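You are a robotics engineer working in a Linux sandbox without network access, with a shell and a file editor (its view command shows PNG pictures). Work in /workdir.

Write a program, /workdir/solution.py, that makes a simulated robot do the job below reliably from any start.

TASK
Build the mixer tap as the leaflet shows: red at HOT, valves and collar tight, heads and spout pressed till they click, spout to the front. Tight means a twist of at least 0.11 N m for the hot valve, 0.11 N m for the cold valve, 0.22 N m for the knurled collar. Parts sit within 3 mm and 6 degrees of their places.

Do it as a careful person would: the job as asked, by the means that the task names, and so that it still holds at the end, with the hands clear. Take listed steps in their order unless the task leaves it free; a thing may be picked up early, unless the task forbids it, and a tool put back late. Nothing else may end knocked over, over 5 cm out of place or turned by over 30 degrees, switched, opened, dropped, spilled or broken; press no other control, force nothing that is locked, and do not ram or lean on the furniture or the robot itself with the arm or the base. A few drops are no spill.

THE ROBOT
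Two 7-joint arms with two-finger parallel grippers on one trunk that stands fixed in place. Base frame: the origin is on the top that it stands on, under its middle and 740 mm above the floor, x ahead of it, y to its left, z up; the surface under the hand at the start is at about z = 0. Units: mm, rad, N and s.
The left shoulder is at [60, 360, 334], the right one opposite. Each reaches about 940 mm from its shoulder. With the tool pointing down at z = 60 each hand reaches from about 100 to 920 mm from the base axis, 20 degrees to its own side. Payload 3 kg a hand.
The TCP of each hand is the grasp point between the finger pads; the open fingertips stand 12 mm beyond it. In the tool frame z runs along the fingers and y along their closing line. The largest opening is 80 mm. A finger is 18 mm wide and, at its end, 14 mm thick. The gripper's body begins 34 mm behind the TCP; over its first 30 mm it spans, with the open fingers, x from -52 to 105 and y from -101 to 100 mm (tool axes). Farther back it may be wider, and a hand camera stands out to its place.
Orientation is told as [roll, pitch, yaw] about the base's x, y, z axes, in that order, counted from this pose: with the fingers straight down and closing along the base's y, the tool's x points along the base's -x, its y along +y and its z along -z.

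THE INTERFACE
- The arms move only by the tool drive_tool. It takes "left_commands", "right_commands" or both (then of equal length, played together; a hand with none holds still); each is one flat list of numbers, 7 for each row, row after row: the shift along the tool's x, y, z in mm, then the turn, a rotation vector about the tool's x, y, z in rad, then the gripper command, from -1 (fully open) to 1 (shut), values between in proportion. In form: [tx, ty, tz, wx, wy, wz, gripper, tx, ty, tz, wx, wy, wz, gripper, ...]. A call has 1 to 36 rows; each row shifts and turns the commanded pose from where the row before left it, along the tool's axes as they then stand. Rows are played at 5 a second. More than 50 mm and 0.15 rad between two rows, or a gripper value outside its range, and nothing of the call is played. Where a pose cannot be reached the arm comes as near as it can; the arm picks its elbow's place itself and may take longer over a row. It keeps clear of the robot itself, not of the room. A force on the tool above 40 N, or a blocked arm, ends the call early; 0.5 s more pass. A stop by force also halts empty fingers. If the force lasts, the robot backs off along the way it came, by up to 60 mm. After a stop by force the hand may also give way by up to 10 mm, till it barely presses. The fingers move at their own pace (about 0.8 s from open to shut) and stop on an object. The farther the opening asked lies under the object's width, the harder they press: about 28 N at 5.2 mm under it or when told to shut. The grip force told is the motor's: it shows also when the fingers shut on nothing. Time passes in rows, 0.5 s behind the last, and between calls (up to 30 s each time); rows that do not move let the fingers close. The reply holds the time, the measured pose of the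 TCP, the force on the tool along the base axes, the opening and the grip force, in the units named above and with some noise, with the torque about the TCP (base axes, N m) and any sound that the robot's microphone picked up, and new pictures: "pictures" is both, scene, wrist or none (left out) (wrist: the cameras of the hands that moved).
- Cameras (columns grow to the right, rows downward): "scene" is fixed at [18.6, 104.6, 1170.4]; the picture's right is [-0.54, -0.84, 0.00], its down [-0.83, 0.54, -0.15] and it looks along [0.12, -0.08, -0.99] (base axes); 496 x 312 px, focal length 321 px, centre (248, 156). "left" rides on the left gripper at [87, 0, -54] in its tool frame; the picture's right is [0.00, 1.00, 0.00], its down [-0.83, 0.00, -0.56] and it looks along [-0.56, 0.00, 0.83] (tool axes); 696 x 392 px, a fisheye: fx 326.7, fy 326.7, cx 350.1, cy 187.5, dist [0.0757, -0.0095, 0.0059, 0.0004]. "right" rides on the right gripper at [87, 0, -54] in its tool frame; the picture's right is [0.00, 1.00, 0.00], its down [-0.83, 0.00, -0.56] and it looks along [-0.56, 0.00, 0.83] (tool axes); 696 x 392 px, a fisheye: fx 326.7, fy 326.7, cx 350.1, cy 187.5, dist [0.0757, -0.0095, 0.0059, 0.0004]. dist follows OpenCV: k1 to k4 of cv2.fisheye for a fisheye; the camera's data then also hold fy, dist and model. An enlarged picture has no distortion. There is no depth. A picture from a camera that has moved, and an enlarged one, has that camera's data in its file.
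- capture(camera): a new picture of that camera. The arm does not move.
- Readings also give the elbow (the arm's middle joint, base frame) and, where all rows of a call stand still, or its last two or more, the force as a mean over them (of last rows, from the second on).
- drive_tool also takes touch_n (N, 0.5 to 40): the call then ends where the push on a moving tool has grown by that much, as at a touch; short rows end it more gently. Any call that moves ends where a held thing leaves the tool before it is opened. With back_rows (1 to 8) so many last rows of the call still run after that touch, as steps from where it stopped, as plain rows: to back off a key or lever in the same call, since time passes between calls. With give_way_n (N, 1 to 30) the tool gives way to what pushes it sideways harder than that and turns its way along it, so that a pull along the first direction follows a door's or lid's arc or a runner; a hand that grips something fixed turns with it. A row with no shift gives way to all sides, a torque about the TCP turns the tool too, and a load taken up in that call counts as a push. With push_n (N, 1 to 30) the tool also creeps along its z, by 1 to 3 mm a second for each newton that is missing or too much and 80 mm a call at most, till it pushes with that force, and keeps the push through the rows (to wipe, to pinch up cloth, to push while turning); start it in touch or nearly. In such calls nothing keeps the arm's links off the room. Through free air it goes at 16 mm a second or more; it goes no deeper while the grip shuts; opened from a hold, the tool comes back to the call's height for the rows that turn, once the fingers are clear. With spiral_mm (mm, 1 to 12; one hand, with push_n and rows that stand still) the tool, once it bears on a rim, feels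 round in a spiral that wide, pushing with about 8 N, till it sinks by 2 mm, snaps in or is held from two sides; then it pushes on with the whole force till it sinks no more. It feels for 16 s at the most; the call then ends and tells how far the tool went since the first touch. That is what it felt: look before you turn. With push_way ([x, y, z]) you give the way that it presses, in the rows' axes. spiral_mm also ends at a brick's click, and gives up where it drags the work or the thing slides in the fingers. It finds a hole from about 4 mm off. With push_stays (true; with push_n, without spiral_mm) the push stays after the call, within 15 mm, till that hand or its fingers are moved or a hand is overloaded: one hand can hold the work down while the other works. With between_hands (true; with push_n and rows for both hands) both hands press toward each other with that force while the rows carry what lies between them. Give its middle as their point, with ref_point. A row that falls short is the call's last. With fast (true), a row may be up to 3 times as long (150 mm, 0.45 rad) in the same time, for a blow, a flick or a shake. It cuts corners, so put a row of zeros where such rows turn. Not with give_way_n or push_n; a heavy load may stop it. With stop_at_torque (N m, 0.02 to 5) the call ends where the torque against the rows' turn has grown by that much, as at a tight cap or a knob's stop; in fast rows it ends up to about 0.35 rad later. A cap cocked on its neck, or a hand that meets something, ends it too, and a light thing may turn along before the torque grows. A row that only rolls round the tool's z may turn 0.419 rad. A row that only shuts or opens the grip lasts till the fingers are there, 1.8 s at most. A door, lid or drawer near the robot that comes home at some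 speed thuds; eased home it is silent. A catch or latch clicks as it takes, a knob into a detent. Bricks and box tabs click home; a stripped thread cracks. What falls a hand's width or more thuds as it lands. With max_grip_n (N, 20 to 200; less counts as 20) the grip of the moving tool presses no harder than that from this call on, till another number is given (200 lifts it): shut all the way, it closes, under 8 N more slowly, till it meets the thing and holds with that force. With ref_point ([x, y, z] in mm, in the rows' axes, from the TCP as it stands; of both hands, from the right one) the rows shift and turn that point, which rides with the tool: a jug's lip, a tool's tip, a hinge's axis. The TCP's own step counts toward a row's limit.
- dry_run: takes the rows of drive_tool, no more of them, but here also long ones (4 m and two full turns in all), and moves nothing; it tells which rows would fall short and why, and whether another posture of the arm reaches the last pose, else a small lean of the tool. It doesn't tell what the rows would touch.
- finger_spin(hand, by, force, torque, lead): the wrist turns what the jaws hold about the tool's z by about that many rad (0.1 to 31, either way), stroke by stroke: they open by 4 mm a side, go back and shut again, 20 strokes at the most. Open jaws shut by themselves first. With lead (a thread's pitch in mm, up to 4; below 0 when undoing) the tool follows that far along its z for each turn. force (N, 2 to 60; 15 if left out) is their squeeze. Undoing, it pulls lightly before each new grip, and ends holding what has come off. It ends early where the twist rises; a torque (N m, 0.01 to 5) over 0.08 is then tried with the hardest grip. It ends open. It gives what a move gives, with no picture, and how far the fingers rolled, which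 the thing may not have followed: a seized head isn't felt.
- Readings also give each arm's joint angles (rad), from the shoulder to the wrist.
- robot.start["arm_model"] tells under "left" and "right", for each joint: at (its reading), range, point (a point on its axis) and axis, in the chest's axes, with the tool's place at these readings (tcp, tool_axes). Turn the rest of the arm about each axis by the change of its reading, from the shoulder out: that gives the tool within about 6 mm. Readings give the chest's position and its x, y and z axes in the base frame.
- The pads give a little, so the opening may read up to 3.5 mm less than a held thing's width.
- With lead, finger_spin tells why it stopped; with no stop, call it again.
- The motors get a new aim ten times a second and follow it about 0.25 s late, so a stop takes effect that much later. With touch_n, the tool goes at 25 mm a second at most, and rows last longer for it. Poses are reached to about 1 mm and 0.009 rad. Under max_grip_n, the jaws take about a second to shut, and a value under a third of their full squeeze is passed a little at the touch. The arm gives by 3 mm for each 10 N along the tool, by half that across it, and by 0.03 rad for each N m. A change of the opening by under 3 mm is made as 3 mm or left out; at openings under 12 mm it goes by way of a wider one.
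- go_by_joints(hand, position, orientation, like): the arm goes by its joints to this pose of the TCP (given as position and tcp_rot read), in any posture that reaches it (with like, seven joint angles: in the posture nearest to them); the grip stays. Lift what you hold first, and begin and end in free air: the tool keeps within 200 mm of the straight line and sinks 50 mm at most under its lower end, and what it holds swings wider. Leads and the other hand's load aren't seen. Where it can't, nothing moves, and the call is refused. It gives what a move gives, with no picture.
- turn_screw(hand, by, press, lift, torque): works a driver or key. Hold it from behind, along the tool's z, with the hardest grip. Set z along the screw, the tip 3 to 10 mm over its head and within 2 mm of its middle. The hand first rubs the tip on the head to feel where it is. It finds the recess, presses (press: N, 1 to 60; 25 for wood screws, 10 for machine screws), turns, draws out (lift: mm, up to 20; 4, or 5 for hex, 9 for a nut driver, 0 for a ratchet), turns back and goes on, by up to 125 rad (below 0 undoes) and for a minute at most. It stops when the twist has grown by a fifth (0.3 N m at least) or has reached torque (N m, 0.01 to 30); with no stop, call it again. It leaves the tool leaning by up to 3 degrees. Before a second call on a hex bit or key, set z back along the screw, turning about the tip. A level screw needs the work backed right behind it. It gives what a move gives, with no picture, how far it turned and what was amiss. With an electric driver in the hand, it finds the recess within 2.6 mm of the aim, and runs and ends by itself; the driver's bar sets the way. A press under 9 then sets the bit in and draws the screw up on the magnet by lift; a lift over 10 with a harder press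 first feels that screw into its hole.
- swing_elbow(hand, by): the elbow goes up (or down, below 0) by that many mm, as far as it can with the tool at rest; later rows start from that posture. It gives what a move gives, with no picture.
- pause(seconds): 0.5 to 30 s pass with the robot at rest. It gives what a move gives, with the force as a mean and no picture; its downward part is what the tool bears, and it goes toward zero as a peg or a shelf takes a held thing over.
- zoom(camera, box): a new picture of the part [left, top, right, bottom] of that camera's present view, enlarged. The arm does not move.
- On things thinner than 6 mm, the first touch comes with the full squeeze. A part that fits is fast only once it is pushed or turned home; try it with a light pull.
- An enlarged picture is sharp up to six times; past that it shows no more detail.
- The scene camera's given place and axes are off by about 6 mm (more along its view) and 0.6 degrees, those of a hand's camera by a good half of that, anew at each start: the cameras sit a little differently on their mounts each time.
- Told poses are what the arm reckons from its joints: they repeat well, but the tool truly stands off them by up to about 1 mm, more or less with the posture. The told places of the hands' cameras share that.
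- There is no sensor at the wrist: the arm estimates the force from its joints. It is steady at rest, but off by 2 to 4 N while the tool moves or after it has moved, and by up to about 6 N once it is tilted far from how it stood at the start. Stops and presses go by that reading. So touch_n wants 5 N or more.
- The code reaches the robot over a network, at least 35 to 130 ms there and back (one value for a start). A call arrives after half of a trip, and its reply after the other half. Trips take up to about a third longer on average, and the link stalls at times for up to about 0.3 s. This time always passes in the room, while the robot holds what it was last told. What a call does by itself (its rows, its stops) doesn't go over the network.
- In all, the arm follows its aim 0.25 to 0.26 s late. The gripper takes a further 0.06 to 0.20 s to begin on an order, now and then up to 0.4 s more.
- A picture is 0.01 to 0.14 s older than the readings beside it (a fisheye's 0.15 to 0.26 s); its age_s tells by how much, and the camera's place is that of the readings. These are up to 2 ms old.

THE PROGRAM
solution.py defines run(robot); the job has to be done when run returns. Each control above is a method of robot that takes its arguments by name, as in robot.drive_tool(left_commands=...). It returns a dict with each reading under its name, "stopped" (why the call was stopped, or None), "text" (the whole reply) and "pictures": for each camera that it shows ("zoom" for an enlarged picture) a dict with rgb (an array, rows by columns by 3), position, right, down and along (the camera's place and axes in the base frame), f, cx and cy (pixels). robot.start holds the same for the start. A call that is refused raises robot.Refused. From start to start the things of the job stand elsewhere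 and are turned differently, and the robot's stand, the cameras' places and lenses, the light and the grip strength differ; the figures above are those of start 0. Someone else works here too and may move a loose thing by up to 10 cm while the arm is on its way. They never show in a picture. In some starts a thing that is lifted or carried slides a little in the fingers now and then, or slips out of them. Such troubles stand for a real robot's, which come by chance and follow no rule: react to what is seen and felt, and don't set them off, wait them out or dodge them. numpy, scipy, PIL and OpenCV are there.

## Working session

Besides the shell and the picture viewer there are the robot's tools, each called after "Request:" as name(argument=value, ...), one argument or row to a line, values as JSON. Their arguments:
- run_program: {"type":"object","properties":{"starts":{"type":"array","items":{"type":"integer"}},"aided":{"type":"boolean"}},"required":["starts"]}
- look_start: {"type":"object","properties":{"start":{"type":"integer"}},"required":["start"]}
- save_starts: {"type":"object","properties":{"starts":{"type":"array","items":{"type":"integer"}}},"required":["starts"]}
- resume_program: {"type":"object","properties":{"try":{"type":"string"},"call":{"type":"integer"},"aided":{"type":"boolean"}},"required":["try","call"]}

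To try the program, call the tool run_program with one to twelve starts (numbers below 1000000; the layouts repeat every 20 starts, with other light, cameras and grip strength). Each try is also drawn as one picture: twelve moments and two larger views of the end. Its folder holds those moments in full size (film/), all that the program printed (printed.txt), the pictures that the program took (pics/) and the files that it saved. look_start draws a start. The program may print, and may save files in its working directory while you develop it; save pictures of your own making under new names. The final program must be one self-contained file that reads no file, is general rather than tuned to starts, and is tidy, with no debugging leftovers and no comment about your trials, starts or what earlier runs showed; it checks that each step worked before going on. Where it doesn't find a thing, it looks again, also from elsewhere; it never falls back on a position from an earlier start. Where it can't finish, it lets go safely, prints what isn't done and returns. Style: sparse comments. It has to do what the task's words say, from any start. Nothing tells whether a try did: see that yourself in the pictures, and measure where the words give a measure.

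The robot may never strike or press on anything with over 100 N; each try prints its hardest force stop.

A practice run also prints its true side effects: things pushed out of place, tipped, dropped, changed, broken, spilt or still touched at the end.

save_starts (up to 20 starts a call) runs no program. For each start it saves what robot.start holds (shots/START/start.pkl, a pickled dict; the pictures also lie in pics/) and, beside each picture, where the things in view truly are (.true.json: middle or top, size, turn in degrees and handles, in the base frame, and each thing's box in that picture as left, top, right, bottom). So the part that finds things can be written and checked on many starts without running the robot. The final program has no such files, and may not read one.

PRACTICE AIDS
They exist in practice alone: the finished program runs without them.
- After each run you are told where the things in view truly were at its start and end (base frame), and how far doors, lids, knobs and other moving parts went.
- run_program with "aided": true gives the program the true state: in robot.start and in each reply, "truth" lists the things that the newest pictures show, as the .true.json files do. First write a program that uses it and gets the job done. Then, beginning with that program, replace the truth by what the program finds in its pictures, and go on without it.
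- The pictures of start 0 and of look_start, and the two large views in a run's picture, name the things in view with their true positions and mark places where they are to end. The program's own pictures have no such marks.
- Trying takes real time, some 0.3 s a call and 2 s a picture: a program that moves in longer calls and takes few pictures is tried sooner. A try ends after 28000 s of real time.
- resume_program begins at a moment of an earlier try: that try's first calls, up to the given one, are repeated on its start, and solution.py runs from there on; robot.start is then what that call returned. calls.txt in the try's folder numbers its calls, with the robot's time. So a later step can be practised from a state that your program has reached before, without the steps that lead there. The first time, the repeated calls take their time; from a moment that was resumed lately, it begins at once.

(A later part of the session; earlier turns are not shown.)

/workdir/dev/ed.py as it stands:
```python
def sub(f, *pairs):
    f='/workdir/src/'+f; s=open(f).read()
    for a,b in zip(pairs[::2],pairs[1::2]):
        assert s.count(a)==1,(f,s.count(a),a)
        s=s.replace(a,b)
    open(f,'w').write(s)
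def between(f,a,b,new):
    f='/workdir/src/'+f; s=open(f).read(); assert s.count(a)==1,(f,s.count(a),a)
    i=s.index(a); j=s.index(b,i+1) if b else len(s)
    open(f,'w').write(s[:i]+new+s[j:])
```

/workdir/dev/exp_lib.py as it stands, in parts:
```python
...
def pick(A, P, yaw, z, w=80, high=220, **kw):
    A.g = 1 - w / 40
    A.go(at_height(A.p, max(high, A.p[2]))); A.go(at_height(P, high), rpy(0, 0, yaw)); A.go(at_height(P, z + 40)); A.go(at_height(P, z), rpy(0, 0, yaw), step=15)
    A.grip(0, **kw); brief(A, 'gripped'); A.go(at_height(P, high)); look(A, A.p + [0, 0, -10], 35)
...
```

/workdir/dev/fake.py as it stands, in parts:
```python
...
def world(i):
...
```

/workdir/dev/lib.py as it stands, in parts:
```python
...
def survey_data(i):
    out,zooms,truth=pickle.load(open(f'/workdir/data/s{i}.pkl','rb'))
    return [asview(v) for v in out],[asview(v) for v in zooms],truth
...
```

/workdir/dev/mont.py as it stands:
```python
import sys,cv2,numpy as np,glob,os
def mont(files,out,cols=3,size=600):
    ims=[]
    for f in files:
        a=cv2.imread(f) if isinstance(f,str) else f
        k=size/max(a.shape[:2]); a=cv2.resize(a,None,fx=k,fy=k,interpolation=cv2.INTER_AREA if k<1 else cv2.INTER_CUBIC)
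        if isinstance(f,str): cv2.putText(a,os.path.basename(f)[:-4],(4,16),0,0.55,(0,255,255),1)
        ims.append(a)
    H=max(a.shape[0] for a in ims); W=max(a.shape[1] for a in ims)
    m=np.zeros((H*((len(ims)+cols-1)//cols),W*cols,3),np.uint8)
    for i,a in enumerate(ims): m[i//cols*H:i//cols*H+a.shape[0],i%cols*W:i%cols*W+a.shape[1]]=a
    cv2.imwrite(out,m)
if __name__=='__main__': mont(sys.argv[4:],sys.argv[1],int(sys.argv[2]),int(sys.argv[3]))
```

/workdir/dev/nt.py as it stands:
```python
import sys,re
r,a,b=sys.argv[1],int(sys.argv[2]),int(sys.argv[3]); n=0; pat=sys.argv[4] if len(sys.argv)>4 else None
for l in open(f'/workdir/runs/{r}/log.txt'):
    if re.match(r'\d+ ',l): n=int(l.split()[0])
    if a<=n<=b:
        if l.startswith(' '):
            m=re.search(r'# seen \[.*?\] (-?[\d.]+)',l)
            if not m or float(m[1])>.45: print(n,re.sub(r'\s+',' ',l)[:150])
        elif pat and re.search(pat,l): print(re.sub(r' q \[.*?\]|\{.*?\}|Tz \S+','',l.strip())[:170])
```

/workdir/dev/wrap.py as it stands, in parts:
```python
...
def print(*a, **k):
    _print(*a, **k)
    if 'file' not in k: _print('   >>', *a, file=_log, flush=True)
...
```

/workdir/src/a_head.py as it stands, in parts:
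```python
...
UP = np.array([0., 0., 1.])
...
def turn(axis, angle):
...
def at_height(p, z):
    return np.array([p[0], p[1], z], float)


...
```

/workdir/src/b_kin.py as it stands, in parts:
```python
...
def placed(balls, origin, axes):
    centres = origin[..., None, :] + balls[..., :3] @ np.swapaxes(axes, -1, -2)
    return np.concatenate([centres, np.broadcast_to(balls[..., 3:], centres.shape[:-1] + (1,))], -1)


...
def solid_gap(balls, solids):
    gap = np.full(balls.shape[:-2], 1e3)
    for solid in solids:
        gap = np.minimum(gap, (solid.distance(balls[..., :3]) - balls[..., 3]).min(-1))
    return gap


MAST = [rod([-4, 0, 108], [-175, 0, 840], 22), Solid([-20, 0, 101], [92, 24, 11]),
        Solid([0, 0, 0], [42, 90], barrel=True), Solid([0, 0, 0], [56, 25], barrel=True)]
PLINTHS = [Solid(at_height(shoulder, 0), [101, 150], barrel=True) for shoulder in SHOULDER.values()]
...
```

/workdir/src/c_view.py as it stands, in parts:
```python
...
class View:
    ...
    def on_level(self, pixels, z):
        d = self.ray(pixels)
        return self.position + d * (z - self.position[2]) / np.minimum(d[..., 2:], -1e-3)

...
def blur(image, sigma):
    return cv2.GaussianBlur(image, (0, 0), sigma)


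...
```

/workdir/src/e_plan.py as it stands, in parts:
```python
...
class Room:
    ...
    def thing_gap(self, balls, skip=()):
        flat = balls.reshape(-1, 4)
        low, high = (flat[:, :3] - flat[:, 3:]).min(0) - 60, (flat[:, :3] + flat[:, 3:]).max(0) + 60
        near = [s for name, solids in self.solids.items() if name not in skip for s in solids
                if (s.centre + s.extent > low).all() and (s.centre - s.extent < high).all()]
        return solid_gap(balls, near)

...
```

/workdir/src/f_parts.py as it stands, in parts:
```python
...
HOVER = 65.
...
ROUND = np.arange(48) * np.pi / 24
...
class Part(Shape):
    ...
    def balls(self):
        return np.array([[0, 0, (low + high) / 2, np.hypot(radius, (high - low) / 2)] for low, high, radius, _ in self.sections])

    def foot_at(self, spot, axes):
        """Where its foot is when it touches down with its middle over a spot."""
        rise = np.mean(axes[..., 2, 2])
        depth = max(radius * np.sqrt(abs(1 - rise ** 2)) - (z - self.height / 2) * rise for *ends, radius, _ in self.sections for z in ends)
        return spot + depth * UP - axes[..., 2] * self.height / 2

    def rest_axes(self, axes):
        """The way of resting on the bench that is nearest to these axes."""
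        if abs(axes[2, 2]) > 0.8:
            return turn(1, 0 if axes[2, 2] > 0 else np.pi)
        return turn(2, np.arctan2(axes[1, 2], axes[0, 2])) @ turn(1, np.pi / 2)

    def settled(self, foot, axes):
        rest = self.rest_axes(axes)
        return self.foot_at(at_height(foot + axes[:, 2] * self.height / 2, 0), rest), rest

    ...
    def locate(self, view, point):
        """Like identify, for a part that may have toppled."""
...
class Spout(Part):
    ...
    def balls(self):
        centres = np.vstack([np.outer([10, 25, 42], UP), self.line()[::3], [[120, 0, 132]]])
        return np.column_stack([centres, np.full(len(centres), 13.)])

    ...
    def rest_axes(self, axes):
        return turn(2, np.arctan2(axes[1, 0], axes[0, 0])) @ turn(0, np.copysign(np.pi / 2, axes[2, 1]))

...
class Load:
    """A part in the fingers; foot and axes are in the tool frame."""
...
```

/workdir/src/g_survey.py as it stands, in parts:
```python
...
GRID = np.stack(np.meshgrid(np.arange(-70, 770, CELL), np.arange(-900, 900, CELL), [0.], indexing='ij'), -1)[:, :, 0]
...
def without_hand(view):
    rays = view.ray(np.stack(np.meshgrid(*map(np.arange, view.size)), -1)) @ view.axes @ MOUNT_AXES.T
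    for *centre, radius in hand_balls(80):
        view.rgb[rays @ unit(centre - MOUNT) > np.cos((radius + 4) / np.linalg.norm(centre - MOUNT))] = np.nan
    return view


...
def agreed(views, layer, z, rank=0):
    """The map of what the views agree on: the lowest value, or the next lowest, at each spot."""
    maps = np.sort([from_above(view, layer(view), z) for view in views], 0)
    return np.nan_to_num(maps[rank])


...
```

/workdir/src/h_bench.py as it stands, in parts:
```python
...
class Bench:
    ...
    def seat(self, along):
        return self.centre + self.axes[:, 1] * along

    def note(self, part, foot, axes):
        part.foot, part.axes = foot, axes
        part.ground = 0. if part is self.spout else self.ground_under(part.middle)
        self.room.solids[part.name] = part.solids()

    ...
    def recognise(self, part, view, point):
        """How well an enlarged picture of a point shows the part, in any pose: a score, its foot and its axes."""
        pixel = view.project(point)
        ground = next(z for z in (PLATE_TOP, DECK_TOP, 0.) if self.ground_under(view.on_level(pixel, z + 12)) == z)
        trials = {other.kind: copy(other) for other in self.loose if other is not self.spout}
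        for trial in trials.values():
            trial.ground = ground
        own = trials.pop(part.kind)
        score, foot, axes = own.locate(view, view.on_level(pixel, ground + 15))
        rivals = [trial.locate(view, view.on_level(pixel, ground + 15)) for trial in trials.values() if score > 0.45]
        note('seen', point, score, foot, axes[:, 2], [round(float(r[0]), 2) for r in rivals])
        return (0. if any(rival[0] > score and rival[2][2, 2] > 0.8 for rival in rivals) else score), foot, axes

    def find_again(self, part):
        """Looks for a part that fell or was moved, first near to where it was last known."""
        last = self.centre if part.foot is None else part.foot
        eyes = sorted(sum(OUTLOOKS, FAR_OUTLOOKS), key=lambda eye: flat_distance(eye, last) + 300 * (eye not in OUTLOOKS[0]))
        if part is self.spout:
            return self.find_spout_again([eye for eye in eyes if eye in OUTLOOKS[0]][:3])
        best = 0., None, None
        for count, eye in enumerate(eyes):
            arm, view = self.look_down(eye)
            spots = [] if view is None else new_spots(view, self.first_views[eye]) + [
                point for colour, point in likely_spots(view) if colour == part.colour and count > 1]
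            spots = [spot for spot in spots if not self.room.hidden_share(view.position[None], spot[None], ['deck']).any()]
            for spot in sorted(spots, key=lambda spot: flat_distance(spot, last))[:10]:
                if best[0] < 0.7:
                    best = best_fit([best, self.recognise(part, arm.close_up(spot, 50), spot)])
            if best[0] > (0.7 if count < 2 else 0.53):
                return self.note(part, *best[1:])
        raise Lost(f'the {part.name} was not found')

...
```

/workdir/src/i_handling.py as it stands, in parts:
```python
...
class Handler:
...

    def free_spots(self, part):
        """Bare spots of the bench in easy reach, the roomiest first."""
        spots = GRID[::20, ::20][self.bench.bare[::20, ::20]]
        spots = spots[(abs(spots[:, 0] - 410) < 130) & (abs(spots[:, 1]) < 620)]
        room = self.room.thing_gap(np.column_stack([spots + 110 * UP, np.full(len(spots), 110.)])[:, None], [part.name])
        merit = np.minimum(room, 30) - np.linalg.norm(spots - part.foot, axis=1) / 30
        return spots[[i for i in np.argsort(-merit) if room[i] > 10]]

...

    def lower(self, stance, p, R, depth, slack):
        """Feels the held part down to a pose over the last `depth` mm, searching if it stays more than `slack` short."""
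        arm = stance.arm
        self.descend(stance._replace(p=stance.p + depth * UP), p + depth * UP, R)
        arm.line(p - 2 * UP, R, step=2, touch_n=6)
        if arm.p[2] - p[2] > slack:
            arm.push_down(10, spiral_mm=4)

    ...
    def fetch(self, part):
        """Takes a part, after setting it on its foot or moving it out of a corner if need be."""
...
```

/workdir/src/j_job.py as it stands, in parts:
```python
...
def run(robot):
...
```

View /workdir/tmp/a.png

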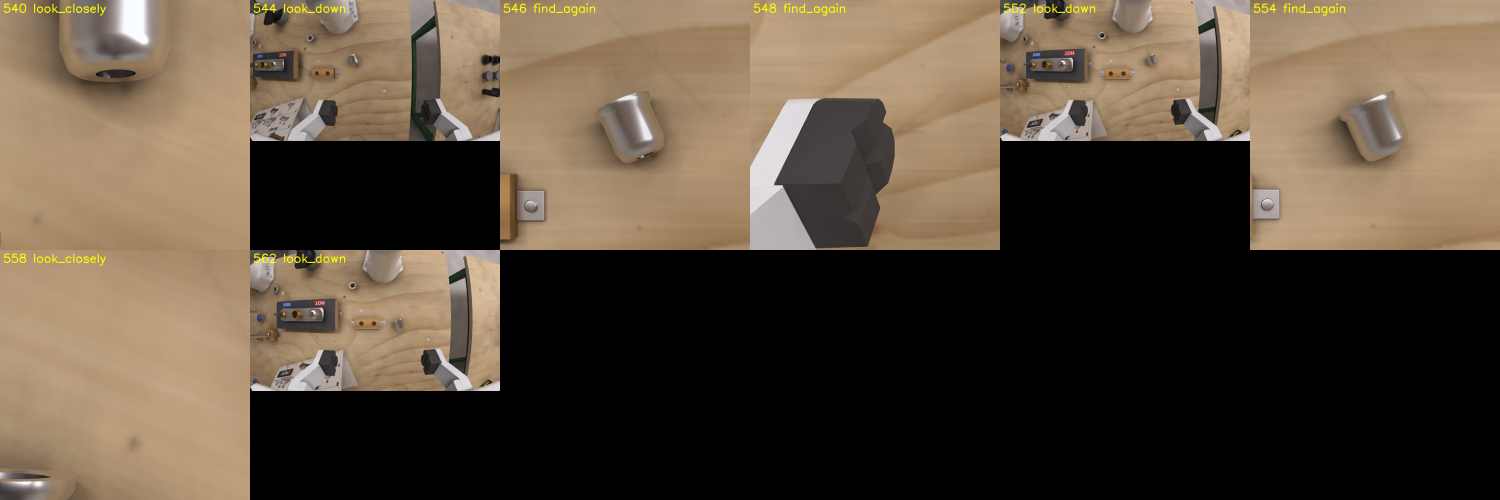

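```bash
cd /workdir/dev && python - <<'E'
from ed import *
between('h_bench.py','''        score, foot, axes = own.locate(''','''    def find_again''','''        score, own.foot, own.axes = own.locate(view, view.on_level(pixel, ground + 15))
        if score < 0.5 or self.room.thing_gap(np.array([[*own.middle, 7.]])) < 0:
            return 0., own.foot, own.axes
        rivals = [trial.locate(view, view.on_level(pixel, ground + 15)) for trial in trials.values()]
        note('seen', point, score, own.foot, own.axes[:, 2], [round(float(r[0]), 2) for r in rivals])
        return score * all(rival[0] < score or rival[2][2, 2] < 0.8 for rival in rivals), own.foot, own.axes

''')
sub('h_bench.py','''                if best[0] < 0.7:''','''                if best[0] < 0.72:''','''(0.7 if count < 2 else 0.53)''','''max(0.72 - 0.1 * count, 0.55)''')
between('i_handling.py','''    def free_spots(''','''    def lower(''','''    def free_spots(self, part, count):
        """Bare spots of the bench in easy reach, picked at random, each with a penalty for being far or cramped."""
        spots = self.room.random.choice(GRID[self.bench.bare & (abs(GRID[..., 0] - 410) < 160) & (abs(GRID[..., 1]) < 640)], count)
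        room = self.room.thing_gap(np.column_stack([spots + 110 * UP, np.full(count, 110.)])[:, None], [part.name])
        penalty = np.maximum(30 - room, 0) / 30 + np.linalg.norm(spots - part.foot, axis=1) / 900
        return spots[room > 10], penalty[room > 10]

    def spare_place(self, arm, load):
        """A stance in which to put a part down where it can be taken well; or None. A toppled one gets a quarter turn."""
        part = load.part
        hand = part.axes @ load.axes.T
        turns = np.copysign([1.57, 1.35], -hand[2, 0]) if part.toppled else [0.]
        poses = [part.rest_axes(part.axes)] if isinstance(part, Spout) else hand @ turn(1, turns) @ load.axes
        for least, pose in product(np.linspace(-1.5, -5, 8), poses):
            spots, penalty = self.free_spots(part, 120)
            axes = turn(2, self.room.random.choice(ROUND, len(spots))) @ pose
            grips = load.grips(part.foot_at(spots, axes), axes, 80)._replace(penalty=penalty)
            stance = self.room.stance([arm], grips, HOVER * UP, [part.name])
            if stance and stance.merit > least:
                moved = copy(part)
                moved.foot, moved.axes, moved.ground = *part.settled(stance.p + stance.R @ load.foot, stance.R @ load.axes), 0.
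                plan = self.room.thing_gap(placed(part.balls(), moved.foot, moved.axes), [part.name]) > 15 and self.plan(moved)
                if plan and plan.merit > max(least, -2.4):
                    return stance
        return None

''')
E
cat > t_rec.py <<'E'
from fake import *
import time,builtins
import lib; lib.note=lambda *a:None
def state(run,call):
    i=int(run.split('start')[1])%20; room,b,parts=world(i)
    st=pickle.load(open(f'/workdir/runs/{run}/state_{call}.pkl','rb'))
    return room,b,parts,st
def setup(i):
    room,b,parts=world(i); V=[without_hand(v) for v in survey_data(i)[0][:6]]
    b.bare=blur(abs(agreed(V,greyness,0,1)),15)<0.2
    return room,b,parts
class Dry(Handler):
    def take(s,part,pick): s.log.append('take'); return True
    def move_out(s,part,pick):
        load=Load(part,pick.p,pick.R); st=s.spare_place(pick.arm,load); s.log.append('%s%.1f>%s'%(pick.arm.side[0],pick.merit,st and '%.1f(%d,%d)'%(st.merit,*st.p[:2])))
        if st: s.bench.note(part,*part.settled(st.p+st.R@load.foot,st.R@load.axes))
        else: s.room.failed.append(pick)
if __name__=='__main__':
  for i in map(int,sys.argv[1:]):
    room,b,parts=setup(i); H=Dry(room,b); rng=np.random.default_rng(i)
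    for part in parts:
        if part.name not in ('cold valve','shroud 2','cold tap head'):
            while 1:
                tilt=np.pi/2 if isinstance(part,(Valve,Spout)) or rng.random()<.6 else np.pi
                axes=turn(2,rng.uniform(0,7))@(turn(0,rng.choice([-1,1])*np.pi/2) if isinstance(part,Spout) else turn(1,tilt))
                spot=at_height(part.foot+(b.seat(part.seat)-part.foot)*rng.uniform(0,.7)+rng.normal(0,60,3),0); foot=part.foot_at(spot,axes)
                B=placed(part.balls(),foot,axes)
                if room.thing_gap(B,[part.name])>-3 and solid_gap(B,PLINTHS+MAST)>-15: break
            b.note(part,foot,axes); H.log=[]; t=time.time()
            try: H.fetch(part)
            except Setback as e: H.log.append('FAIL')
            print(i,part.name,spot[:2].round(),'%.1f'%tilt,*H.log,'%ds'%(time.time()-t),flush=True)
        b.note(part,b.seat(part.seat)+part.home*UP,turn(2,np.pi))
E
(python t_rec.py 2 3 7 > ../tmp/o1 2>&1 & python t_rec.py 12 10 19 > ../tmp/o2 2>&1; wait); cat ../tmp/o1 ../tmp/o2
```

```text
Traceback (most recent call last):
  File "/workdir/dev/t_rec.py", line 1, in <module>
    from fake import *
  File "/workdir/dev/fake.py", line 1, in <module>
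    from lib import *
  File "/workdir/dev/lib.py", line 3, in <module>
    for f in sorted(glob.glob('/workdir/src/[a-z]_*.py')): exec(compile(open(f).read(),f,'exec'))
                                                           ~~~~^^^^^^^^^^^^^^^^^^^^^^^^^^^^^^^^^^
  File "/workdir/src/a_head.py", line 8, in <module>
    from scipy.ndimage import map_coordinates
  File "/workdir/dev/nt.py", line 3, in <module>
    for l in open(f'/workdir/runs/{r}/log.txt'):
             ~~~~^^^^^^^^^^^^^^^^^^^^^^^^^^^^^^
FileNotFoundError: [Errno 2] No such file or directory: '/workdir/runs/2/log.txt'
Traceback (most recent call last):
  File "/workdir/dev/t_rec.py", line 1, in <module>
    from fake import *
  File "/workdir/dev/fake.py", line 1, in <module>
    from lib import *
  File "/workdir/dev/lib.py", line 3, in <module>
    for f in sorted(glob.glob('/workdir/src/[a-z]_*.py')): exec(compile(open(f).read(),f,'exec'))
                                                           ~~~~^^^^^^^^^^^^^^^^^^^^^^^^^^^^^^^^^^
  File "/workdir/src/a_head.py", line 8, in <module>
    from scipy.ndimage import map_coordinates
  File "/workdir/dev/nt.py", line 3, in <module>
    for l in open(f'/workdir/runs/{r}/log.txt'):
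             ~~~~^^^^^^^^^^^^^^^^^^^^^^^^^^^^^^
FileNotFoundError: [Errno 2] No such file or directory: '/workdir/runs/12/log.txt'
```

```bash
cd /workdir; mv dev/nt.py dev/notes.py; rm -rf dev/__pycache__; ls dev src; wc -l src/*; cat dev/mk.sh
```

```text
dev:
ba.pkl
ba.py
base.py
e1.py
e2.py
e3.py
e4.py
e5.py
ed.py
exp_lib.py
fake.py
fing.py
guard.py
holds.py
kin.py
lg.py
lg.sh
lib.py
meas.py
mk.sh
mkres.sh
mont.py
notes.py
res.py
s1.py
segs.npy
show.py
sm.py
t_chg.py
t_chg2.py
t_drag.py
t_drop0.py
t_fall.py
t_hold.py
t_ident.py
t_leaf.py
t_look.py
t_mount.py
t_plan.py
t_prof.py
t_rec.py
t_seat.py
t_shape.py
t_shape2.py
t_surv.py
t_top.py
t_way.py
t_ways.py
t_why.py
wrap.py
x1.py
x2.py
x3.py
x4.py
x5.py
x6.py
x7.py
x8.py

src:
a_head.py
b_kin.py
c_view.py
d_arm.py
e_plan.py
f_parts.py
g_survey.py
h_bench.py
i_handling.py
j_job.py
   49 src/a_head.py
  121 src/b_kin.py
  183 src/c_view.py
  154 src/d_arm.py
  193 src/e_plan.py
  432 src/f_parts.py
  162 src/g_survey.py
  192 src/h_bench.py
  200 src/i_handling.py
  187 src/j_job.py
 1873 total
cd /workdir; cat src/[a-z]_*.py $@ dev/wrap.py > solution.py
```

```bash
cd /workdir; cat src/a_head.py src/b_kin.py src/c_view.py
```

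```text
"""Builds the mixer tap: valves, shrouds, heads, bush, collar, spout."""
from collections import namedtuple
from copy import copy
from itertools import product

import cv2
import numpy as np
from scipy.ndimage import map_coordinates
from scipy.optimize import least_squares
from scipy.spatial.transform import Rotation

UP = np.array([0., 0., 1.])
TOOL_DOWN = np.diag([-1., 1., -1.])


def unit(v):
    return v / (np.linalg.norm(v, axis=-1, keepdims=True) + 1e-12)


def wrap(angle, middle=0., period=2 * np.pi):
    return (angle - middle + period / 2) % period - period / 2 + middle


def heading(angle):
    angle = np.asarray(angle, float)
    return np.stack([np.cos(angle), np.sin(angle), 0 * angle], -1)


def turn(axis, angle):
    angle = np.asarray(angle, float)
    i, j = (axis + 1) % 3, (axis + 2) % 3
    R = np.zeros(angle.shape + (3, 3))
    R[..., axis, axis] = 1
    R[..., i, i] = R[..., j, j] = np.cos(angle)
    R[..., j, i] = np.sin(angle)
    R[..., i, j] = -np.sin(angle)
    return R


def rotation(vector):
    return Rotation.from_rotvec(vector).as_matrix()


def at_height(p, z):
    return np.array([p[0], p[1], z], float)


def flat_distance(a, b):
    return float(np.hypot(a[0] - b[0], a[1] - b[1]))


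# ---------------------------------------------------------------- the arms' geometry

SHOULDER = {'left': np.array([60., 360., 334.]), 'right': np.array([60., -360., 334.])}
JOINT_SIGN = {'left': np.array([-1., 1, -1, 1, -1, 1, -1]), 'right': np.ones(7)}
JOINT_RANGE = np.array([[-2.862, 2.862], [-1.728, 1.728], [-2.862, 2.862], [0.6, 3.037],
                        [-2.862, 2.862], [-0.576, 3.124], [-3.648, 2.077]])
UPPER_ARM, FOREARM, WRIST_TO_TCP = np.array([82.5, 0, 316]), np.array([-82.5, 0, 384]), np.array([-88., 0, 207])
# Balls (x, y, z, radius) that cover each link, in its own axes.
FOOT_BALLS = np.array([[0, 0, -290, 75], [-80, 0, -290, 85], [0, 0, -220, 62], [0, 0, -165, 58]], float)
LINK_BALLS = [np.array(balls, float) for balls in (
    [[0, -78, 0, 57], [0, -30, 0, 60], [0, -40, -60, 58], [0, 0, -115, 60]],
    [[0, 78, 0, 57], [0, 30, 0, 60], [0, 40, 60, 58], [0, 0, 115, 60], [0, 0, 170, 58]],
    [[0, 0, 220, 58], [35, 20, 270, 58], [82, 60, 316, 54], [82, 20, 316, 56]],
    [[0, -20, 0, 56], [0, -60, 0, 54], [-45, -20, 45, 58], [-82, 0, 95, 58]],
    [[0, 0, -225, 57], [0, 35, -175, 48], [0, 70, -125, 36], [0, 85, -70, 38], [0, 82, 0, 52], [0, 35, 0, 50]],
    [[0, -5, 0, 52], [-88, 0, -38, 48], [-88, 0, 15, 47]])]
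HAND_BALLS = np.array(
    [[0, y, -54, 21] for y in range(-82, 83, 20)] + [[0, y, -86, 26] for y in (-78, -52, 52, 78)]
    + [[0, y, -86, 33] for y in (-20, 20)] + [[x, y, -42, 9] for x in (-11, 11) for y in (-93, 93)]
    + [[0, 0, -137, 47], [0, 68, -125, 27], [0, -68, -125, 27], [0, 92, -112, 16], [0, -92, -112, 16],
       [-36, 0, -68, 22], [-43, -8, -51, 13], [-43, 8, -51, 13], [58, 0, -82, 14], [93, 0, -64, 21]], float)
FINGER_BALLS = np.array([[x, 7, z, 7] for x in (-3.5, 3.5) for z in (5.5, -2)] + [[0, 15, -13, 11], [0, 20, -27, 12]])


def forward(side, q):
    """Origins and axes of the links, the TCP and the tool's axes, for any stack of postures."""
    q = np.asarray(q, float) * JOINT_SIGN[side]
    axes = [turn(2, q[..., 0])]
    for joint in range(1, 7):
        axes.append(axes[-1] @ turn(2 - joint % 2, q[..., joint]))
    elbow = SHOULDER[side] + axes[2] @ UPPER_ARM
    wrist = elbow + axes[3] @ FOREARM
    origins = [SHOULDER[side] + 0 * elbow] * 3 + [elbow, wrist, wrist]
    return origins, axes[:6], wrist + axes[5] @ WRIST_TO_TCP, axes[6]


def postures(side, p, R):
    """The postures within the joints' ranges that reach a pose, up to four for each angle of the last joint."""
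    q7 = np.linspace(*JOINT_RANGE[6], 80) * JOINT_SIGN[side][6]
    R6 = R @ turn(2, -q7)
    back = SHOULDER[side] - (p - R6 @ WRIST_TO_TCP)
    a, b = np.linalg.norm(UPPER_ARM), np.linalg.norm(FOREARM)
    found = []
    with np.errstate(invalid='ignore'):
        q4 = np.arccos(UPPER_ARM @ FOREARM / (a * b)) + np.arccos(((back ** 2).sum(1) - a * a - b * b) / (2 * a * b))
        u = -(turn(1, -q4) @ UPPER_ARM + FOREARM)
        v = np.einsum('nji,nj->ni', R6, back)
        lean = np.arcsin(-v[:, 1] / u[:, 0])
        for q5 in (lean, wrap(np.pi - lean)):
            q6 = wrap(np.arctan2(u[:, 0] * np.cos(q5), u[:, 2]) - np.arctan2(v[:, 0], v[:, 2]), 1.3)
            R3 = R6 @ turn(1, -q6) @ turn(2, -q5) @ turn(1, -q4)
            for s in (1, -1):
                found.append(np.stack([np.arctan2(s * R3[:, 1, 2], s * R3[:, 0, 2]), s * np.arccos(R3[:, 2, 2]),
                                       np.arctan2(s * R3[:, 2, 1], -s * R3[:, 2, 0]), q4, q5, q6, q7], 1))
        q = np.vstack(found) * JOINT_SIGN[side]
        return q[joint_margin(q) > 0]


def joint_margin(q):
    return np.minimum(q - JOINT_RANGE[:, 0], JOINT_RANGE[:, 1] - q).min(-1)


def placed(balls, origin, axes):
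    centres = origin[..., None, :] + balls[..., :3] @ np.swapaxes(axes, -1, -2)
    return np.concatenate([centres, np.broadcast_to(balls[..., 3:], centres.shape[:-1] + (1,))], -1)


def hand_balls(opening):
    finger = FINGER_BALLS + np.multiply.outer(opening, [[0, 0.5, 0, 0]])
    return np.concatenate([np.broadcast_to(HAND_BALLS, finger.shape[:-2] + HAND_BALLS.shape), finger, finger * [1, -1, 1, 1]], -2)


def arm_balls(side, q, tool):
    """Balls of the foot, of each link and of the tool."""
    origins, axes, p, R = forward(side, q)
    mirror = [1, JOINT_SIGN[side][0], 1, 1]
    links = [placed(balls * mirror, *frame) for balls, *frame in zip(LINK_BALLS, origins, axes)]
    return [placed(FOOT_BALLS, origins[0], np.eye(3)), *links, placed(tool, p, R)]


def ball_gap(a, b):
    square = ((a[..., :3] ** 2).sum(-1)[..., :, None] + (b[..., :3] ** 2).sum(-1)[..., None, :]
              - 2 * a[..., :3] @ np.swapaxes(b[..., :3], -1, -2))
    return (np.sqrt(abs(square)) - a[..., :, None, 3] - b[..., None, :, 3]).min((-1, -2))


class Solid:
    """A box with rounded edges, or with barrel=True an upright cylinder."""

    def __init__(self, centre, half, axes=np.eye(3), radius=0., barrel=False):
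        self.centre, self.half = np.asarray(centre, float), np.asarray(half, float)
        self.axes, self.radius, self.barrel = axes, radius, barrel
        self.extent = abs(axes) @ (self.half[[0, 0, 1]] if barrel else self.half) + radius

    def distance(self, points):
        p = abs((points - self.centre) @ self.axes)
        if self.barrel:
            p = np.stack([np.hypot(p[..., 0], p[..., 1]), p[..., 2]], -1)
        d = p - self.half
        return np.sqrt((np.maximum(d, 0) ** 2).sum(-1)) + np.minimum(d.max(-1), 0) - self.radius


def rod(a, b, radius):
    z = unit(np.subtract(b, a))
    x = unit(np.cross(z, [0.3, 0.5, 0.1]))
    return Solid(np.add(a, b) / 2, [0, 0, np.linalg.norm(np.subtract(b, a)) / 2], np.stack([x, np.cross(z, x), z], 1), radius)


def solid_gap(balls, solids):
    gap = np.full(balls.shape[:-2], 1e3)
    for solid in solids:
        gap = np.minimum(gap, (solid.distance(balls[..., :3]) - balls[..., 3]).min(-1))
    return gap


MAST = [rod([-4, 0, 108], [-175, 0, 840], 22), Solid([-20, 0, 101], [92, 24, 11]),
        Solid([0, 0, 0], [42, 90], barrel=True), Solid([0, 0, 0], [56, 25], barrel=True)]
PLINTHS = [Solid(at_height(shoulder, 0), [101, 150], barrel=True) for shoulder in SHOULDER.values()]
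COLUMNS = [rod(at_height(shoulder, 0), shoulder, 68) for shoulder in SHOULDER.values()]


# ---------------------------------------------------------------- pictures

MOUNT = np.array([86.6, 0., -53.4])
MOUNT_AXES = turn(1, -0.5972) @ turn(2, np.pi / 2)
# Edges of the finger on the tool's +y side, y counted from its pad; the first six outline the dark pad.
FINGER_EDGES = np.array([
    [8.86, 9.45, 7.50, 9.04, 9.40, -5.60], [8.67, 8.00, -6.06, -8.69, 7.98, -6.07],
    [-8.23, 7.97, -5.93, -8.09, 0.09, -5.79], [-8.63, 0.01, -5.80, -8.52, -0.10, 0.64],
    [-9.09, -0.10, 5.49, -7.39, 0.01, 11.01], [7.76, -0.43, 10.35, 8.50, 9.00, 9.96],
    [9.17, 15.63, -6.27, 10.55, 25.21, -22.74], [-9.82, 15.13, -18.56, -8.78, 8.06, -6.28],
    [8.79, 12.27, -23.22, 0.77, 12.08, -23.34], [9.09, 14.13, 8.97, 9.01, 14.29, -5.95]]).reshape(-1, 2, 3)


class View:
    """A picture and the camera that took it."""

    def __init__(self, picture, position, axes):
        self.rgb = np.asarray(picture['rgb'], np.float32)
        self.position, self.axes = position, axes
        self.f, self.dist = picture['f'], picture.get('dist')
        self.centre = np.array([picture['cx'], picture['cy']]) - 0.5
        self.size = np.array(self.rgb.shape[1::-1])

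    def bend(self, angle):
        return 1 + sum(k * angle ** (2 * i + 2) for i, k in enumerate(self.dist))

    def project(self, points):
        p = (np.asarray(points, float) - self.position) @ self.axes
        if self.dist is None:
            return self.centre + self.f * p[..., :2] / np.maximum(p[..., 2:], 1e-3)
        r = np.linalg.norm(p[..., :2], axis=-1, keepdims=True) + 1e-9
        angle = np.arctan2(r, p[..., 2:])
        return self.centre + self.f * angle * self.bend(angle) * p[..., :2] / r

    def ray(self, pixels):
        xy = (np.asarray(pixels, float) - self.centre) / self.f
        r = np.linalg.norm(xy, axis=-1, keepdims=True) + 1e-9
        angle = np.arctan(r)
        if self.dist is not None:
            for _ in range(12):
                angle = r / self.bend(angle)
        return np.concatenate([np.sin(angle) * xy / r, np.cos(angle)], -1) @ self.axes.T

    def on_level(self, pixels, z):
        d = self.ray(pixels)
        return self.position + d * (z - self.position[2]) / np.minimum(d[..., 2:], -1e-3)

    def shows(self, pixels, border=2):
        return ((pixels >= border) & (pixels <= self.size - 1 - border)).all(-1)

    def scale(self, point):
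        d = point - self.position
        return self.f / (np.linalg.norm(d) if self.dist is not None else max(d @ self.axes[:, 2], 1.))

    def edge(self, points, tangents):
        """Pixels of edge points, and unit normals toward the right of the tangents."""
        uv = self.project(points)
        d = unit(self.project(points + 0.01 * tangents) - uv)
        return uv, np.stack([-d[:, 1], d[:, 0]], 1)

    def brightness(self):
        return np.log(self.rgb.mean(2) + 12)

    def shades(self):
        """Whiteness, and the two hues that tell the parts from wood and from each other."""
        return np.dstack([self.tint('white'), 1.5 * self.tint('blue'), self.tint('red')])

    def tint(self, colour):
        weights = {'red': [1, -2, 1], 'blue': [-1, 0, 1], 'brass': [0, 1, -1], 'white': [0, 0, 1]}[colour]
        return np.log(self.rgb + 12) @ np.float32(weights)


class Patch:
    """A square cut from a view around a point, `half` mm to each side, with `px` pixels to the mm."""

    def __init__(self, view, point, half, px):
        self.view, self.zoom, self.shape = view, px / view.scale(point), (int(2 * half * px),) * 2
        self.offset = half * px - self.zoom * view.project(point)

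    def cut(self, image):
        frame = np.column_stack([self.zoom * np.eye(2), self.offset])
        return cv2.warpAffine(blur(image, 0.45 / self.zoom), frame, self.shape, borderMode=cv2.BORDER_REPLICATE)

    def drawn(self, foot, axes, pieces):
        """A drawing of a turned thing from its pieces (paint, *rings), the nearer ones covering the others."""
        canvas = np.zeros(self.shape + (2,), np.float32)
        level = (self.view.position - foot) @ axes[:, 2]
        for paint, *rings in sorted(pieces, key=lambda piece: min(level - piece[1][0], piece[-1][0] - level)):
            rims = np.vstack([radius * heading(ROUND) + z * UP for z, radius in rings])
            corners = np.clip(self.view.project(foot + rims @ axes.T) * self.zoom + self.offset, -2000, 2000)
            cv2.fillConvexPoly(canvas, cv2.convexHull(np.int32(corners * 16)), paint, shift=4)
        return canvas


def sample(image, uv):
    rows = np.float32(uv).reshape(-1, uv.shape[-2], 2)
    return cv2.remap(image, rows, None, cv2.INTER_LINEAR, borderMode=cv2.BORDER_REPLICATE).reshape(uv.shape[:-1] + (-1,))


def blur(image, sigma):
    return cv2.GaussianBlur(image, (0, 0), sigma)


def edge_directions(image, faint):
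    """Each pixel's edge direction as a doubled angle, fading out below the slope `faint`."""
    image = blur(image, 1.2)
    slope = np.atleast_3d(cv2.Sobel(image, -1, 1, 0) + 1j * cv2.Sobel(image, -1, 0, 1)) / 8
    doubled = (slope ** 2).sum(-1) / ((abs(slope) ** 2).sum(-1) + faint ** 2)
    return np.float32(np.dstack([doubled.real, doubled.imag]))


def rise(image, uv, step, either_way):
    """How much an image brightens across points or, where either way counts, how much it changes."""
    change = sample(image, uv + step) - sample(image, uv - step)
    return np.where(either_way, np.linalg.norm(change, axis=-1), change[..., 0])


def best_shift(image, uv, normals, reach, step, cap, either_way=False):
    """The shift in the picture at which an outline lies on the strongest edges."""
    k = np.arange(-reach, reach + step, step)
    shifts = np.stack(np.meshgrid(k, k), -1).reshape(-1, 1, 2)
    strength = rise(blur(image, step), uv + shifts, 1.8 * step * normals, either_way)
    return shifts[np.clip(strength, -cap, cap).sum(1).argmax(), 0]


def snap(image, uv, normals, reach, either_way=False, least=0.012):
    """For each point, the strongest edge along its normal."""
    k = np.arange(-reach - 1, reach + 1.1, 0.5)
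    slope = rise(image, uv + normals * k[:, None, None], normals / 2, either_way)
    i = slope.argmax(0)
    found = uv + normals * k[i, None]
    inside = ((found > 2) & (found < np.array(image.shape[1::-1]) - 3)).all(1)
    return found, inside & (slope.max(0) > least) & (i > 1) & (i < len(k) - 2)


def fit_outline(images, outline, guess, spread, reaches, either_way=False, tolerance=2.):
    """Fits outline(x) -> [(pixels, normals) per image] to the images' edges; gives x and the share that fits."""
    images = [blur(image, 1.3) for image in images]
    x = guess = np.array(guess, float)
    for reach in reaches:
        marks = [(n, *snap(image, uv, n, reach, either_way)) for image, (uv, n) in zip(images, outline(x))]
        seen = np.concatenate([m[2] for m in marks])

        def misses(x):
            return np.concatenate([((uv - m[1]) * m[0]).sum(1) for (uv, _), m in zip(outline(x), marks)])[seen]

        x = least_squares(lambda x: np.r_[misses(x), (x - guess) / spread], x, x_scale=spread,
                          loss='cauchy', f_scale=max(1.2, reach / 4), max_nfev=20).x
    return x, float((abs(misses(x)) < tolerance).sum() / len(seen))


def find_outline(image, outline, guess, spread, px, search, either_way=False):
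    """Like fit_outline for one image with px pixels to the mm, from up to `search` mm off."""
    uv, normals = outline(np.array(guess, float))
    uv = uv + best_shift(image, uv, normals, search * px, max(1., 0.45 * px), 0.5, either_way)
    rough = least_squares(lambda x: np.r_[(outline(x)[0] - uv).ravel() / px, (x - guess) / spread], guess, x_scale=spread).x
    return fit_outline([image], lambda x: [outline(x)], rough, spread,
                       (max(4., 1.1 * px), max(3., 0.6 * px), max(2.5, 0.35 * px)), either_way, max(1.2, 0.2 * px))


def fit_mount(pictures, opening):
    """The hand camera's true place and axes in the tool frame, from enlarged pictures of both fingers."""
    along = FINGER_EDGES[:, 1] - FINGER_EDGES[:, 0]
    points = (FINGER_EDGES[:, :1] + along[:, None] * np.linspace(0.1, 0.9, 10)[:, None]).reshape(-1, 3)
    points[:, 1] += opening / 2
    tangents = np.repeat(along, 10, 0)
    pad = np.arange(len(points)) < 60
    views = [View(picture, MOUNT, MOUNT_AXES) for picture in pictures]
    images = [view.brightness() for view in views]

    def outline(x):
        for view in views:
            view.position, view.axes = MOUNT + x[:3], rotation(x[3:]) @ MOUNT_AXES
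        return [view.edge(points * [1, s, 1], -s * tangents * [1, s, 1]) for view, s in zip(views, (-1, 1))]

    rough = np.vstack([uv[pad] + best_shift(image, uv[pad], n[pad], 160, 4., 0.7)
                       for image, (uv, n) in zip(images, outline(np.zeros(6)))])
    shift = least_squares(lambda x: (np.vstack([uv[pad] for uv, _ in outline(np.r_[x, 0, 0, 0])]) - rough).ravel(),
                          np.zeros(3)).x
    x, share = fit_outline(images, outline, np.r_[shift, 0, 0, 0], [2, 2, 2, .005, .005, .005], (16, 10, 6, 4), ~pad)
    return MOUNT + x[:3], rotation(x[3:]) @ MOUNT_AXES, share
```

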